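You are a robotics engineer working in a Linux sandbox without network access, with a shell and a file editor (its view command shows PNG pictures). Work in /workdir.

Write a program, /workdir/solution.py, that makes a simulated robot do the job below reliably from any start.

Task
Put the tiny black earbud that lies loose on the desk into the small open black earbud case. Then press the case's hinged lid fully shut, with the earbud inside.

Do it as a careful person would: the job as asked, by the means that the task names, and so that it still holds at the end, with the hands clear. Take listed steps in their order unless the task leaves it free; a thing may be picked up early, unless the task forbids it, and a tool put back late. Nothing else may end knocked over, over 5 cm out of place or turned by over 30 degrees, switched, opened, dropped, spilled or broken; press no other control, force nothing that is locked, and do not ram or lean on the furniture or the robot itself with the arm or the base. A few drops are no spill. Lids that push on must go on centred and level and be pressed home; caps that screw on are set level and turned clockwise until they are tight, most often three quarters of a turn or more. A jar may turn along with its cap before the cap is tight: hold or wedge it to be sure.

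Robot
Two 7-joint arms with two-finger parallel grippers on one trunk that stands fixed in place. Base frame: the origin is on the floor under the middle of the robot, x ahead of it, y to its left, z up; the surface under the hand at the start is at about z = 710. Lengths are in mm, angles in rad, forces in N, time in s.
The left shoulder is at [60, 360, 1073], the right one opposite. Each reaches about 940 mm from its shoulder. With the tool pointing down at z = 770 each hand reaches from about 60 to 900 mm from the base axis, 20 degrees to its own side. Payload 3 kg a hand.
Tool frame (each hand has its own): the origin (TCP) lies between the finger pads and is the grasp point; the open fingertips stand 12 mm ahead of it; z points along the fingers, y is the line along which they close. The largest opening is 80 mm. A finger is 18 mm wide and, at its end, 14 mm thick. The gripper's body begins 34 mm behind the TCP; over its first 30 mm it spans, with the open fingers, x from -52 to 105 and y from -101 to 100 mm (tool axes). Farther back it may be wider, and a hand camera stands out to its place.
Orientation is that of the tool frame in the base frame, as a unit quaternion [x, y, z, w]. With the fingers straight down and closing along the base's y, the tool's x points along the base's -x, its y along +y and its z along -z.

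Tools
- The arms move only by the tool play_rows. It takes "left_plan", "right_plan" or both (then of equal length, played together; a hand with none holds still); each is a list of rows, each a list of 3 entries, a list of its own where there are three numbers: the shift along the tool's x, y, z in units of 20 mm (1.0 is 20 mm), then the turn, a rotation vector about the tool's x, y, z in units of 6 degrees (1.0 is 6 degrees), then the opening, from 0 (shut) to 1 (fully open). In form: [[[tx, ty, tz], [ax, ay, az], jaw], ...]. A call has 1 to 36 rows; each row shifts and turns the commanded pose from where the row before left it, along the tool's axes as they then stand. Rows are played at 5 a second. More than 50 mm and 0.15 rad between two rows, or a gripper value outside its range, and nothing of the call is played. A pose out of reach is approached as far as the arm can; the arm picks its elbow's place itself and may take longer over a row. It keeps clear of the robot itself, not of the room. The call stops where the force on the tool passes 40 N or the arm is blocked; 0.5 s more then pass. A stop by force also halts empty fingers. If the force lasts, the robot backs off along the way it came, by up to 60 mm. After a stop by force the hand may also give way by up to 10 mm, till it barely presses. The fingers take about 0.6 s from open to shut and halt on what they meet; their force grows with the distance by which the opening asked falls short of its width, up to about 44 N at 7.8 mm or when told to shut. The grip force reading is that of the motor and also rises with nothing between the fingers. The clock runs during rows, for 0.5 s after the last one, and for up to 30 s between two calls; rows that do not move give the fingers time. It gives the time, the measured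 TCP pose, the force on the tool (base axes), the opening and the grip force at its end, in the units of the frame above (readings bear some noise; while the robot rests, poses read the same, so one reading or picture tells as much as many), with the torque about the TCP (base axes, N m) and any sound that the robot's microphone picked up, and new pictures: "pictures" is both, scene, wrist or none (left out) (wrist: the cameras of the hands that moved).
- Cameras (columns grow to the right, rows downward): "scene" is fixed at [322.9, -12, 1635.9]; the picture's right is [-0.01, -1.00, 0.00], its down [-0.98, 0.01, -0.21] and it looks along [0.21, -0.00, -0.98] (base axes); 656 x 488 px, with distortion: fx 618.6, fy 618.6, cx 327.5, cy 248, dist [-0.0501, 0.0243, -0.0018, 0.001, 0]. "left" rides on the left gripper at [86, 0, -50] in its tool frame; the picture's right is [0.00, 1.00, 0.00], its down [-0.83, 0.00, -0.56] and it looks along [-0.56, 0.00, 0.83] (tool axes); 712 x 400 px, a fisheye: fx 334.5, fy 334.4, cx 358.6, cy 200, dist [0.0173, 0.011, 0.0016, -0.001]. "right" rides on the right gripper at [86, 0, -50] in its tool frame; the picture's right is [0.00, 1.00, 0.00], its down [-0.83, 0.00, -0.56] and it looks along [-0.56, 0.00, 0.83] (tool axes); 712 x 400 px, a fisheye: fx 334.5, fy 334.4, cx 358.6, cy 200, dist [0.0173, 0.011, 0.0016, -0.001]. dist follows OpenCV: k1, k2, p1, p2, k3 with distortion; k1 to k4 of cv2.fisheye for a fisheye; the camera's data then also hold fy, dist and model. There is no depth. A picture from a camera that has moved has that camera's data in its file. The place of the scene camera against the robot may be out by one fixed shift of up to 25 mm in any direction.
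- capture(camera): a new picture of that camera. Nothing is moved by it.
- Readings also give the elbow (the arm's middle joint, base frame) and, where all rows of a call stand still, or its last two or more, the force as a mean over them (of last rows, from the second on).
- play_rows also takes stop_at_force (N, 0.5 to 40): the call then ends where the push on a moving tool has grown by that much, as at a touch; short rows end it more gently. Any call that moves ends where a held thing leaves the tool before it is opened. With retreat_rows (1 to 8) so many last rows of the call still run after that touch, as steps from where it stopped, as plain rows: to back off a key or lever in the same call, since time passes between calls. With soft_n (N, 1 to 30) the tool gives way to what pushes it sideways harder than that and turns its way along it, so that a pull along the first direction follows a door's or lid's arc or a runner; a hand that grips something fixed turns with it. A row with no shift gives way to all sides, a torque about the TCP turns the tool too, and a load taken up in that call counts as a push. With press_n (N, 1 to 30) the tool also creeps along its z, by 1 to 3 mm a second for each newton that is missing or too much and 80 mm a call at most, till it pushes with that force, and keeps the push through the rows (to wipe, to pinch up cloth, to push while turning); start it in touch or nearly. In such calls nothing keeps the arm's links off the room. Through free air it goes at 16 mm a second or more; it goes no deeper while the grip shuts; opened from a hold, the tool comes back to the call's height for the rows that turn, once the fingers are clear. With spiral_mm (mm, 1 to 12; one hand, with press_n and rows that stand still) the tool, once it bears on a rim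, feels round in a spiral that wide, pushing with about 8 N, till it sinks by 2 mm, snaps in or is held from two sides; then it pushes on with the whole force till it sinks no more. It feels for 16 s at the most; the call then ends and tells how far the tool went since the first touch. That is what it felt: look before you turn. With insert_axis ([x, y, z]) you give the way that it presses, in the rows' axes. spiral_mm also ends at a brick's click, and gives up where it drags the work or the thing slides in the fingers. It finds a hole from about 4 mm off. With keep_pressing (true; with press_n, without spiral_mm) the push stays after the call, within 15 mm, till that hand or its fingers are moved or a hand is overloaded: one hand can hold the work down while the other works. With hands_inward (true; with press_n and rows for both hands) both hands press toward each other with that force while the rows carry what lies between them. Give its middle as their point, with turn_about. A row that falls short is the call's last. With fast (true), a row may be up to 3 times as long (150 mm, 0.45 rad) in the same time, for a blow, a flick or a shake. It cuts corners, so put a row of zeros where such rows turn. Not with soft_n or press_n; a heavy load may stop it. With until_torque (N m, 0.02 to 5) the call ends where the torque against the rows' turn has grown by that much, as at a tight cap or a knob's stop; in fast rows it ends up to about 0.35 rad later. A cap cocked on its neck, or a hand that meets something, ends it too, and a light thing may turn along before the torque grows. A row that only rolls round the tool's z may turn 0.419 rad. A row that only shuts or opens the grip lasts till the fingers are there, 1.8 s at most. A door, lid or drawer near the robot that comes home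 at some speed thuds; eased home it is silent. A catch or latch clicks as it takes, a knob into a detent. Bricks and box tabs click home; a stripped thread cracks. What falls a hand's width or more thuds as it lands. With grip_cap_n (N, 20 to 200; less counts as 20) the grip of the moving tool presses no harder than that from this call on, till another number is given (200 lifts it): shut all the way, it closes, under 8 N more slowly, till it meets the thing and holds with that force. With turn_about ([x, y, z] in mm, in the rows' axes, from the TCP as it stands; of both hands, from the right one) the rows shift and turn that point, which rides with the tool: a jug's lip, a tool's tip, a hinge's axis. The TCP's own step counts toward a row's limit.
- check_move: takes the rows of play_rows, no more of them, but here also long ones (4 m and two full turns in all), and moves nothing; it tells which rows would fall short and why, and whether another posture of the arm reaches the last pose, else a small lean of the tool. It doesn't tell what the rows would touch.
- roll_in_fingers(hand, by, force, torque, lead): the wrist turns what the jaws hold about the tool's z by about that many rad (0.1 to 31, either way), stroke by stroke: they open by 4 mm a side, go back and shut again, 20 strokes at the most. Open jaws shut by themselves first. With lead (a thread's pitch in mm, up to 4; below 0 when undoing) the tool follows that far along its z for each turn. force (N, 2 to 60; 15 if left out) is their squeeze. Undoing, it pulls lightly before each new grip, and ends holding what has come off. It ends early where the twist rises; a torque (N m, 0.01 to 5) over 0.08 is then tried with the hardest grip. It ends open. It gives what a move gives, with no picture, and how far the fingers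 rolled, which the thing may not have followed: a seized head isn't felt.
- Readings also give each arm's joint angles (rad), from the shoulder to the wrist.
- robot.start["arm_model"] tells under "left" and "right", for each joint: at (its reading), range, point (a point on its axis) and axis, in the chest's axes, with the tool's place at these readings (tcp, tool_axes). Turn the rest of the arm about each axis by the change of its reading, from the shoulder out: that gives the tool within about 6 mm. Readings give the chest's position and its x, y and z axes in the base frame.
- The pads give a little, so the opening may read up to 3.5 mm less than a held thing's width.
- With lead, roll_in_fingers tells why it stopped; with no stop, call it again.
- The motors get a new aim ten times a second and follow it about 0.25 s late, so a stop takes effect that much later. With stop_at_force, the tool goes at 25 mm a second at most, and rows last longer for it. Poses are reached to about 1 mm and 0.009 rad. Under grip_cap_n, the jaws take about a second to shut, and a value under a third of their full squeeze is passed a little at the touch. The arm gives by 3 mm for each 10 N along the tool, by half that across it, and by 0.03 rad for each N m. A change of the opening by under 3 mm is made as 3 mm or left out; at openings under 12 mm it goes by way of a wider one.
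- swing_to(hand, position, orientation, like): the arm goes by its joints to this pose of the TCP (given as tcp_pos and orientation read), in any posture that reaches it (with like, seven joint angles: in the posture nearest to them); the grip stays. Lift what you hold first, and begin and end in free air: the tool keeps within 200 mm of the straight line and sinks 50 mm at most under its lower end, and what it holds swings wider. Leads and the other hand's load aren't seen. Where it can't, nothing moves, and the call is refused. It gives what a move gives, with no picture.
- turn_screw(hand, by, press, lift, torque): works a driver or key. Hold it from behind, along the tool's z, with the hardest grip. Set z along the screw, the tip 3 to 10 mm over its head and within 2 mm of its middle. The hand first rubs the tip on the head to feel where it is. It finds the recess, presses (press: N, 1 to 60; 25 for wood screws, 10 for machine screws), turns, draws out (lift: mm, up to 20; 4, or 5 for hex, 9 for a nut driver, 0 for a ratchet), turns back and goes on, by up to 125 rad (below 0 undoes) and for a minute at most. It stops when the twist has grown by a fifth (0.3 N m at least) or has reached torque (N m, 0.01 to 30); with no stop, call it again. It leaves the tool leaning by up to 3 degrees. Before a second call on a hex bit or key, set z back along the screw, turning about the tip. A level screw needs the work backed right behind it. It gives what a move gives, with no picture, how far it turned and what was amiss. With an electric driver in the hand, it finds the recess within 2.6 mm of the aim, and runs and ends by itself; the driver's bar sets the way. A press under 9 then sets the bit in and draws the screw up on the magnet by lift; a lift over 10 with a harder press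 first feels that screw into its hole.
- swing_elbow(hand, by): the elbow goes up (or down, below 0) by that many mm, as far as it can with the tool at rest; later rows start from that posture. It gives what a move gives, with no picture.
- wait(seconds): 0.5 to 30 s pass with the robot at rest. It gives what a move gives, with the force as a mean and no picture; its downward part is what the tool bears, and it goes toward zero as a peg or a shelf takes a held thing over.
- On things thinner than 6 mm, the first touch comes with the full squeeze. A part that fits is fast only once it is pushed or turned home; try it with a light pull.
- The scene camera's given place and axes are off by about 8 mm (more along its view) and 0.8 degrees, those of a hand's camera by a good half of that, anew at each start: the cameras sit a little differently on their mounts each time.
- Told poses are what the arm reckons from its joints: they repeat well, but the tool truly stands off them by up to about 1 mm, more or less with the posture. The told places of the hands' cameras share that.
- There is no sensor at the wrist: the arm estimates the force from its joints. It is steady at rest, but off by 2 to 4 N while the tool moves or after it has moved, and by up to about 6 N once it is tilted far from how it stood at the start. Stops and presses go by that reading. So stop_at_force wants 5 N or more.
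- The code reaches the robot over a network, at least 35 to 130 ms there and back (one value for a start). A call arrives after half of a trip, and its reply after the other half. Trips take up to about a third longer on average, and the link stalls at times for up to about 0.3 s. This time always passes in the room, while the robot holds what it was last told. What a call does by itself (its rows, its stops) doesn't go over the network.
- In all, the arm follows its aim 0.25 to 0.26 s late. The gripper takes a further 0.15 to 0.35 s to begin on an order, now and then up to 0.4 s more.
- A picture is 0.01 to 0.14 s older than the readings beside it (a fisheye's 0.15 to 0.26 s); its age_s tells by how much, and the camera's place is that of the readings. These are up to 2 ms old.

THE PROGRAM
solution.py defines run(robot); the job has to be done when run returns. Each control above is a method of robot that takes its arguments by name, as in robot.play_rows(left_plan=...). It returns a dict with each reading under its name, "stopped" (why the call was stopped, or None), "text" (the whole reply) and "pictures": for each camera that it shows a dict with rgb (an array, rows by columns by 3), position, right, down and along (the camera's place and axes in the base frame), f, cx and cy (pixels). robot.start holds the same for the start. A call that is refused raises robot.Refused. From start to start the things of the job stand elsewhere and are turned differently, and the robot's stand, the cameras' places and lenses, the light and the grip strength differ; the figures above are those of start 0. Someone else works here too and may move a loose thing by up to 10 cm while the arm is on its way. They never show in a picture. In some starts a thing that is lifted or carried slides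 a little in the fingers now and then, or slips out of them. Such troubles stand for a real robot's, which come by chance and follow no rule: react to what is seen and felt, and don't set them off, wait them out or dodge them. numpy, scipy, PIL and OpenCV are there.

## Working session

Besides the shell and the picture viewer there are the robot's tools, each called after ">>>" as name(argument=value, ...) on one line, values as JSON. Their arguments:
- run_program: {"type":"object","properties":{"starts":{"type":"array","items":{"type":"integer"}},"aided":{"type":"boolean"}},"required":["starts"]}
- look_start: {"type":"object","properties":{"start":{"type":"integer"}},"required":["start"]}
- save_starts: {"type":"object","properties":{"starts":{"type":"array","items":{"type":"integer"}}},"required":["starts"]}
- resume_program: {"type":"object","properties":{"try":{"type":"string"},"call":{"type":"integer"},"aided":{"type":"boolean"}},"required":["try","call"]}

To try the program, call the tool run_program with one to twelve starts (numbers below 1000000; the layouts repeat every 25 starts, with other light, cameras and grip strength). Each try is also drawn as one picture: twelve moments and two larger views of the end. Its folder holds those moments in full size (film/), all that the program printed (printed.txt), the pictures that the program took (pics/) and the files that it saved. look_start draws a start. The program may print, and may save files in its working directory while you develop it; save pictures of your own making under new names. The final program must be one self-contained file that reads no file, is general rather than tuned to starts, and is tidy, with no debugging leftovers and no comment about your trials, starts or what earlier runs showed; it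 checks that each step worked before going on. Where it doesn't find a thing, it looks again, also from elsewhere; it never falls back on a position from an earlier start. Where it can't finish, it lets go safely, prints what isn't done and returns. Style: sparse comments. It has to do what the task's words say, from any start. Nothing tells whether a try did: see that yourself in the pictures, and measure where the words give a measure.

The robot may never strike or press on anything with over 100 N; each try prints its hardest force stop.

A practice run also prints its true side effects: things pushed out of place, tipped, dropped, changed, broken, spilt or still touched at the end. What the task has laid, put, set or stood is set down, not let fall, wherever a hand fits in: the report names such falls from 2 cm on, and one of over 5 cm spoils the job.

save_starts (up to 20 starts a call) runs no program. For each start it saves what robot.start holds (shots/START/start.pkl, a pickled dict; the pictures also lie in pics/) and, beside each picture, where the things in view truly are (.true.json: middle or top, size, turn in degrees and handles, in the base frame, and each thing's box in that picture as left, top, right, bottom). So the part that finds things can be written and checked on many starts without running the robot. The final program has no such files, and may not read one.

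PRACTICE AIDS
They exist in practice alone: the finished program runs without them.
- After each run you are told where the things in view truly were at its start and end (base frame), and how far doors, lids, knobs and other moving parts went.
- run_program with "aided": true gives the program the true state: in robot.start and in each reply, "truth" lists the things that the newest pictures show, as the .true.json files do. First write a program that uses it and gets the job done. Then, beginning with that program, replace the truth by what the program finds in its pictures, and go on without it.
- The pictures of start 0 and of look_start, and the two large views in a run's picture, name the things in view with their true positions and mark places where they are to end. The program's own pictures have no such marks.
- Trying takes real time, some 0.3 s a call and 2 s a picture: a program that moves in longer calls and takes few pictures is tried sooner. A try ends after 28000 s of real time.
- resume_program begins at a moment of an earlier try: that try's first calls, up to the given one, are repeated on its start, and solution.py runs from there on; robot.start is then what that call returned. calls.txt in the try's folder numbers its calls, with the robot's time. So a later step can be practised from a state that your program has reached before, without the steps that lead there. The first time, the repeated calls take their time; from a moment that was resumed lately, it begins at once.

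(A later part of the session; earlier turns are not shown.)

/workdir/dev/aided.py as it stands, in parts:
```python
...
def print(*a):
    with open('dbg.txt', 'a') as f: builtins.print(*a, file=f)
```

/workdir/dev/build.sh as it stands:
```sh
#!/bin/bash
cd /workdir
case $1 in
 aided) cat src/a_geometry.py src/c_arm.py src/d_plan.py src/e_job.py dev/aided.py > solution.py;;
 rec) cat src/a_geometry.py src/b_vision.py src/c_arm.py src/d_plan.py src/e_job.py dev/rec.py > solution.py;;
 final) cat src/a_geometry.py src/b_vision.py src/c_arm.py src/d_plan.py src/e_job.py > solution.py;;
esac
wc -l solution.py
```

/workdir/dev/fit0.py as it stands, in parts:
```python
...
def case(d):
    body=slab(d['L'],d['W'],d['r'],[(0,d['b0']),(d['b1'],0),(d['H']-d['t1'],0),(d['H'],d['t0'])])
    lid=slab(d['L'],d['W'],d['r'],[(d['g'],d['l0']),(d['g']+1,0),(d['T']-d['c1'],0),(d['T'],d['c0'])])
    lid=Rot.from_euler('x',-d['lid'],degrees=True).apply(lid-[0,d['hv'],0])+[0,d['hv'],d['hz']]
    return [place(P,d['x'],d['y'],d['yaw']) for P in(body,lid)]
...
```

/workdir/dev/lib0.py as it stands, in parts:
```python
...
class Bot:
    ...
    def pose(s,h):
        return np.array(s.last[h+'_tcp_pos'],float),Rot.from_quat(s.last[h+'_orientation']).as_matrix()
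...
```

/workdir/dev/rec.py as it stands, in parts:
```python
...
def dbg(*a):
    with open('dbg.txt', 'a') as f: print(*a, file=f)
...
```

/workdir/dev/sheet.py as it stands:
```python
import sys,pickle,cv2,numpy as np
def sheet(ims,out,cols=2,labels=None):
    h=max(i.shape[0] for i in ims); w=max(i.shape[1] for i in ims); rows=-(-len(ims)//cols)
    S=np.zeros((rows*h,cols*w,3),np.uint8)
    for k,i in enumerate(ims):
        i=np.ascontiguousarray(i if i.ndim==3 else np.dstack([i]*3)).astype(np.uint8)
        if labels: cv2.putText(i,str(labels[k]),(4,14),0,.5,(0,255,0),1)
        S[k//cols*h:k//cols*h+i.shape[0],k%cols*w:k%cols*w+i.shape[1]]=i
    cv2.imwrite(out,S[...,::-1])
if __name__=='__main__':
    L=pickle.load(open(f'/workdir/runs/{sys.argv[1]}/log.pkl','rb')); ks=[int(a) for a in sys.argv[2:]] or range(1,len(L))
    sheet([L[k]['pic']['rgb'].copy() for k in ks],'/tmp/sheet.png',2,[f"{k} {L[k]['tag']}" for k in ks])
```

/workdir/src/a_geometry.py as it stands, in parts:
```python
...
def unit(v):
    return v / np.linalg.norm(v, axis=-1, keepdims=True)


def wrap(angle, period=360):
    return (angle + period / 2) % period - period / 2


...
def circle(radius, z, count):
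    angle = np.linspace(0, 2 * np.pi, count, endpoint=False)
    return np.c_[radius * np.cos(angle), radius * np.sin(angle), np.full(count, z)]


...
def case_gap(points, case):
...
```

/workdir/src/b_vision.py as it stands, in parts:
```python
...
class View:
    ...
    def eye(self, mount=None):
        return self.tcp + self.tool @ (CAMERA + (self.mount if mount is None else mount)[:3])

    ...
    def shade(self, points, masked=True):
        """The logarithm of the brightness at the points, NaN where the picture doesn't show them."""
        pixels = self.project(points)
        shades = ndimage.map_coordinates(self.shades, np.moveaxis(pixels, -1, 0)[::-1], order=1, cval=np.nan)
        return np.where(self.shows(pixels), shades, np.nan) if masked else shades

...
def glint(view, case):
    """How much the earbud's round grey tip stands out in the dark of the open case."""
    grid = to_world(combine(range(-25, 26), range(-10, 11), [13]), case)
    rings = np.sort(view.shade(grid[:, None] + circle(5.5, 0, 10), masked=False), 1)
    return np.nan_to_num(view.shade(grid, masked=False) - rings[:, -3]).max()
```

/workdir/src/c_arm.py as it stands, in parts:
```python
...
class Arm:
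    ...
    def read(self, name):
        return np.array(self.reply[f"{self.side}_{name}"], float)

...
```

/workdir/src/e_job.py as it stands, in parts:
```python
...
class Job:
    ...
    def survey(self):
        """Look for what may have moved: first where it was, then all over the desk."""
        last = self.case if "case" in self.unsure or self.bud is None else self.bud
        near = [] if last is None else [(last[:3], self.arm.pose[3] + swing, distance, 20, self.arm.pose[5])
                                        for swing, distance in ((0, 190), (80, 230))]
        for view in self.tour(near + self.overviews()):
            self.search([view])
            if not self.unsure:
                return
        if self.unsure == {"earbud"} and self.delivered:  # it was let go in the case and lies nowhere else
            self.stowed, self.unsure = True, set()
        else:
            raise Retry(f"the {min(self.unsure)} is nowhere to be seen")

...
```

>>> run_program(starts=[100], aided=true)

```text
start 100: the program ran to its end; ended at 114 s after 53 calls; force stops 0; side effects: none; picture: runs/017_start100/film.png
truly, at the start (base frame, mm): earbud middle [641.0, -9.0, 716.0], turned -13.0 degrees; earbud case middle [559.0, -15.0, 720.0], turned 133.0 degrees; earbud case lid middle [539.0, -34.0, 747.0], turned to 100.0 degrees (shut 0.0, open 100.0); microphone forearm middle [656.0, 240.0, 884.0], turned to -0.0 degrees (shut -40.0, open 60.0); microphone mute button middle [571.0, 140.0, 893.0], slid to -0.0 (shut 0.0, open 2.0); microphone arm middle [585.0, 246.0, 813.0], turned to 0.0 degrees (shut -50.0, open 15.0); microphone middle [564.0, 124.0, 860.0], turned to -0.0 degrees (shut -10.0, open 45.0); headset middle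 [650.0, 385.0, 801.0], turned -90.0 degrees; left ctrl key middle [556.0, -296.0, 729.0], slid to -0.0 (shut 0.0, open 3.0); sys key middle [556.0, -320.0, 729.0], slid to -0.0 (shut 0.0, open 3.0); left shift key middle [575.0, -305.0, 730.0], slid to -0.0 (shut 0.0, open 3.0); left alt key middle [556.0, -343.0, 729.0], slid to -0.0 (shut 0.0, open 3.0); caps key middle [594.0, -301.0, 731.0], slid to -0.0 (shut 0.0, open 3.0); z key middle [575.0, -336.0, 730.0], slid to -0.0 (shut 0.0, open 3.0); a key middle [594.0, -327.0, 731.0], slid to -0.0 (shut 0.0, open 3.0); x key middle [575.0, -355.0, 730.0], slid to -0.0 (shut 0.0, open 3.0)
truly, at the end (base frame, mm): earbud case middle [552.0, -22.0, 720.0], turned 139.0 degrees; earbud case lid middle [552.0, -22.0, 736.0], turned to -0.0 degrees (shut 0.0, open 100.0); aluminium wrist rest middle [493.0, -440.0, 722.0], turned -90.0 degrees; microphone arm middle [585.0, 246.0, 813.0], turned to 0.0 degrees (shut -50.0, open 15.0); microphone forearm middle [656.0, 240.0, 884.0], turned to -0.0 degrees (shut -40.0, open 60.0); space key middle [556.0, -415.0, 729.0], slid to -0.0 (shut 0.0, open 3.0); right alt key middle [556.0, -484.0, 729.0], slid to -0.0 (shut 0.0, open 3.0); fn key middle [556.0, -503.0, 729.0], slid to -0.0 (shut 0.0, open 3.0); n key middle [575.0, -431.0, 730.0], slid to -0.0 (shut 0.0, open 3.0); m key middle [575.0, -450.0, 730.0], slid to -0.0 (shut 0.0, open 3.0); right ctrl key middle [556.0, -522.0, 729.0], slid to -0.0 (shut 0.0, open 3.0); b key middle [575.0, -412.0, 730.0], slid to -0.0 (shut 0.0, open 3.0); microphone mute button middle [571.0, 140.0, 893.0], slid to -0.0 (shut 0.0, open 2.0); comma key middle [575.0, -469.0, 730.0], slid to -0.0 (shut 0.0, open 3.0); v key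 middle [575.0, -393.0, 730.0], slid to -0.0 (shut 0.0, open 3.0); dot key middle [575.0, -488.0, 730.0], slid to -0.0 (shut 0.0, open 3.0)
truly, parts that move: earbud case lid turns from 0 (shut) to 100 (open) degrees: 100 at the start, -0 to 100 on the way, -0 at the end; microphone forearm turns from -40 (shut) to 60 (open) degrees: -0 at the start, -0 to -0 on the way, -0 at the end; microphone mute button slides from 0 (shut) to 2 (open) mm: -0 at the start, -0 to -0 on the way, -0 at the end; microphone arm turns from -50 (shut) to 15 (open) degrees: 0 at the start, 0 to 0 on the way, 0 at the end; microphone turns from -10 (shut) to 45 (open) degrees: -0 at the start, -0 to -0 on the way, -0 at the end; left ctrl key slides from 0 (shut) to 3 (open) mm: -0 at the start, -0 to -0 on the way, -0 at the end; sys key slides from 0 (shut) to 3 (open) mm: -0 at the start, -0 to -0 on the way, -0 at the end; left shift key slides from 0 (shut) to 3 (open) mm: -0 at the start, -0 to -0 on the way, -0 at the end
Done: the earbud is in the case and the lid is shut.
```

```bash
cd /workdir && cat runs/017_start100/dbg.txt; python dev/sheet.py 017_start100 0 1 2 3 4 5 6 7 8 9; python -c "
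import cv2;i=cv2.imread('/tmp/sheet.png');cv2.imwrite('/tmp/sheet.png',cv2.resize(i,None,fx=.65,fy=.65,interpolation=cv2.INTER_AREA))"
```

```text
find_desk call 0 cpu 1 
     truth [559.0, -15.0, 720.0] 133.0 100.0 [641.0, -9.0, 716.0] -13.0
calibrate call 5 cpu 2 [445. -90. 710.   0.]
   go right ('5', array([ 532.,   20., 1022.,    0.,   20.,   44.]))
     truth [559.0, -15.0, 720.0] 133.0 100.0 [641.0, -9.0, 716.0] -13.0
   go right ('5', array([575., -53., 926.,  90.,   0.,  10.]))
     truth [559.0, -15.0, 720.0] 133.0 100.0 [641.0, -9.0, 716.0] -13.0
     calibrate 2 (np.float64(0.7920343292002775), array([440.4 , -94.62, 710.  ,  -0.17]))
     find_case 2 (np.float64(0.8844166267208937), array([558.62, -17.02, 710.  , 134.13, 100.04]))
     find_bud 2 (np.float64(0.8795849869890912), array([641.82, -11.11, 710.  , 166.24]))
fetch call 11 cpu 4 
   go right ('5', array([642., -11., 724., -12.,   0.,  46.]))
     truth [559.0, -15.0, 720.0] 133.0 100.0 [641.0, -9.0, 716.0] -13.0
     slip 3 (np.float64(0.8785250073387509), np.float64(0.0017493679409934515), array([-1.5 ,  0.75,  0.  ]))
deliver call 18 cpu 9 
   go right ('21', array([558., -18., 738.,  54.,  -6.,  14.]))
     truth [559.0, -15.0, 720.0] 133.0 100.0 [558.0, -17.0, 748.0] 54.0
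     slip 4 (np.float64(0.9177614776094914), np.float64(0.007683990656801254), array([0. , 1.5, 0. ]))
survey call 25 cpu 12 
   go right ('13', array([551., -26., 819.,  54.,   4.,  20.]))
     truth [559.0, -15.0, 720.0] 133.0 100.0 [556.0, -18.0, 720.0] 54.0
     find_case 5 (np.float64(0.9266275451296851), array([558.68, -16.34, 710.  , 132.7 ,  99.18]))
     find_bud 5 (np.float64(0.4543803927793881), array([ 495.73, -100.53,  714.  ,  180.11]))
     glint 5 0.51978683
close call 28 cpu 14 
   go right ('8', array([569.,  -3., 788., 113., -24.,   0.]))
     truth [559.0, -15.0, 720.0] 133.0 100.0 [556.0, -18.0, 720.0] 54.0
     slip 6 (np.float64(0.8570365111033121), np.float64(0.0), array([0.75, 0.  , 0.  ]))
     feel -1.0
survey call 40 cpu 15 
   go right ('18', array([568., -37., 817., 113.,  -1.,   0.]))
     truth [552.0, -22.0, 720.0] 139.0 47.4 [549.0, -26.0, 720.0] 60.0
     find_case 7 (np.float64(0.8820188613164992), array([552.29, -23.2 , 710.  , 139.08,  44.41]))
close call 43 cpu 16 
   go right ('2', array([549., -27., 778., 129.,   0.,   0.]))
     truth [552.0, -22.0, 720.0] 139.0 47.4 [549.0, -26.0, 720.0] 60.0
     slip 8 (np.float64(0.9065048720425445), np.float64(0.0003895497746183585), array([0., 0., 0.]))
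     heard: click
survey call 49 cpu 17 
   go right ('12', array([560., -33., 819., 129.,   4.,   0.]))
     truth [552.0, -22.0, 720.0] 139.0 -0.0 [550.0, -26.0, 720.0] 59.0
     find_case 9 (np.float64(0.9143507480621338), array([553.12, -22.46, 710.  , 319.23,  -5.86]))
None call 52 cpu 18 
   go right ('8', array([ 390., -440., 1080.,    0.,    0.,   80.]))
```

View /tmp/sheet.png

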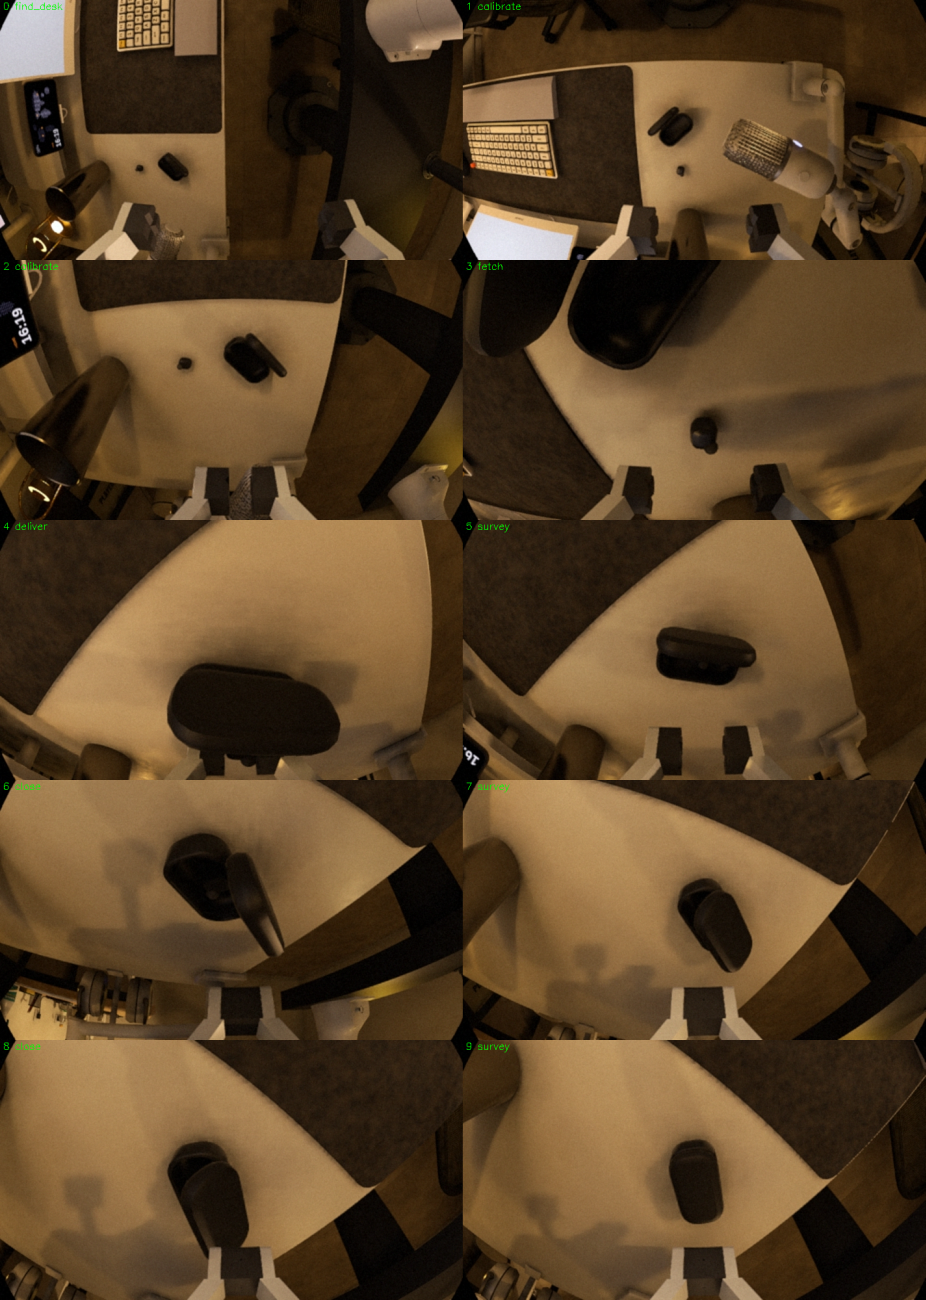

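```bash
cd /workdir && python - <<'E'
p='src/b_vision.py'; s=open(p).read()
s=s.replace('''    rings = np.sort(view.shade(grid[:, None] + circle(5.5, 0, 10), masked=False), 1)
    return np.nan_to_num(view.shade(grid, masked=False) - rings[:, -3]).max()
''','''    grid = grid[(case_gap(grid + np.multiply.outer(range(0, 70, 2), unit(view.eye() - grid)), case) > 2).all(0)]
    rings = np.sort(view.shade(grid[:, None] + circle(5.5, 0, 10), masked=False), 1)
    return np.nan_to_num(view.shade(grid, masked=False) - rings[:, -3]).max(initial=0)
''')
open(p,'w').write(s)
p='src/e_job.py'; s=open(p).read()
s=s.replace('''        last = self.case if "case" in self.unsure or self.bud is None else self.bud
        near = [] if last is None else [(last[:3], self.arm.pose[3] + swing, distance, 20, self.arm.pose[5])
                                        for swing, distance in ((0, 190), (80, 230))]
''','''        last, yaw = self.case if "case" in self.unsure or self.bud is None else self.bud, self.arm.pose[3]
        if self.delivered and not self.stowed:
            yaw = self.case[3] + 90 + np.clip(wrap(yaw - self.case[3] - 90), -90, 90)  # not from behind the lid
        near = [] if last is None else [(last[:3], yaw, 190, 17, 60), (last[:3], yaw + 80, 230, 17, 60)]
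''')
open(p,'w').write(s)
E
dev/build.sh rec
cat > dev/rep.py <<'E'
"""Short report on recorded runs: python dev/rep.py 018"""
import sys,glob,re
for d in sorted(glob.glob(f'/workdir/runs/{sys.argv[1]}_*'),key=lambda d:int(d.split('start')[-1])):
    T=open(d+'/dbg.txt').read().replace('np.float64','').replace('array','')
    steps=[l.split()[0] for l in T.splitlines() if not l.startswith(' ')]
    ab=dict(find_desk='D',calibrate='C',fetch='f',deliver='d',survey='.',close='c',put_back='B',recover='R'); 
    num=lambda n,k=0: [float(x) for x in re.findall(n+r' \d+ \(*([-\d.e]+)',T)]
    f=lambda v:' '.join('%.2f'%x for x in v)
    print(d.split('/')[-1],''.join(ab.get(s,'') for s in steps),'cpu',re.findall(r'cpu (\d+)',T)[-1],'left' if 'go left' in T else '','| cal',f(num('calibrate')),'| case',f(num('find_case')),'| bud',f(num('find_bud')),'| slip',f(num('slip')),'| glint',f(num('glint')),'| feel',*re.findall(r'feel (\S+)',T))
    for l in open(d+'/printed.txt').read().splitlines():
        if not l.startswith('Done'): print('      ',l[:200])
E
```

```text
1449 solution.py
```

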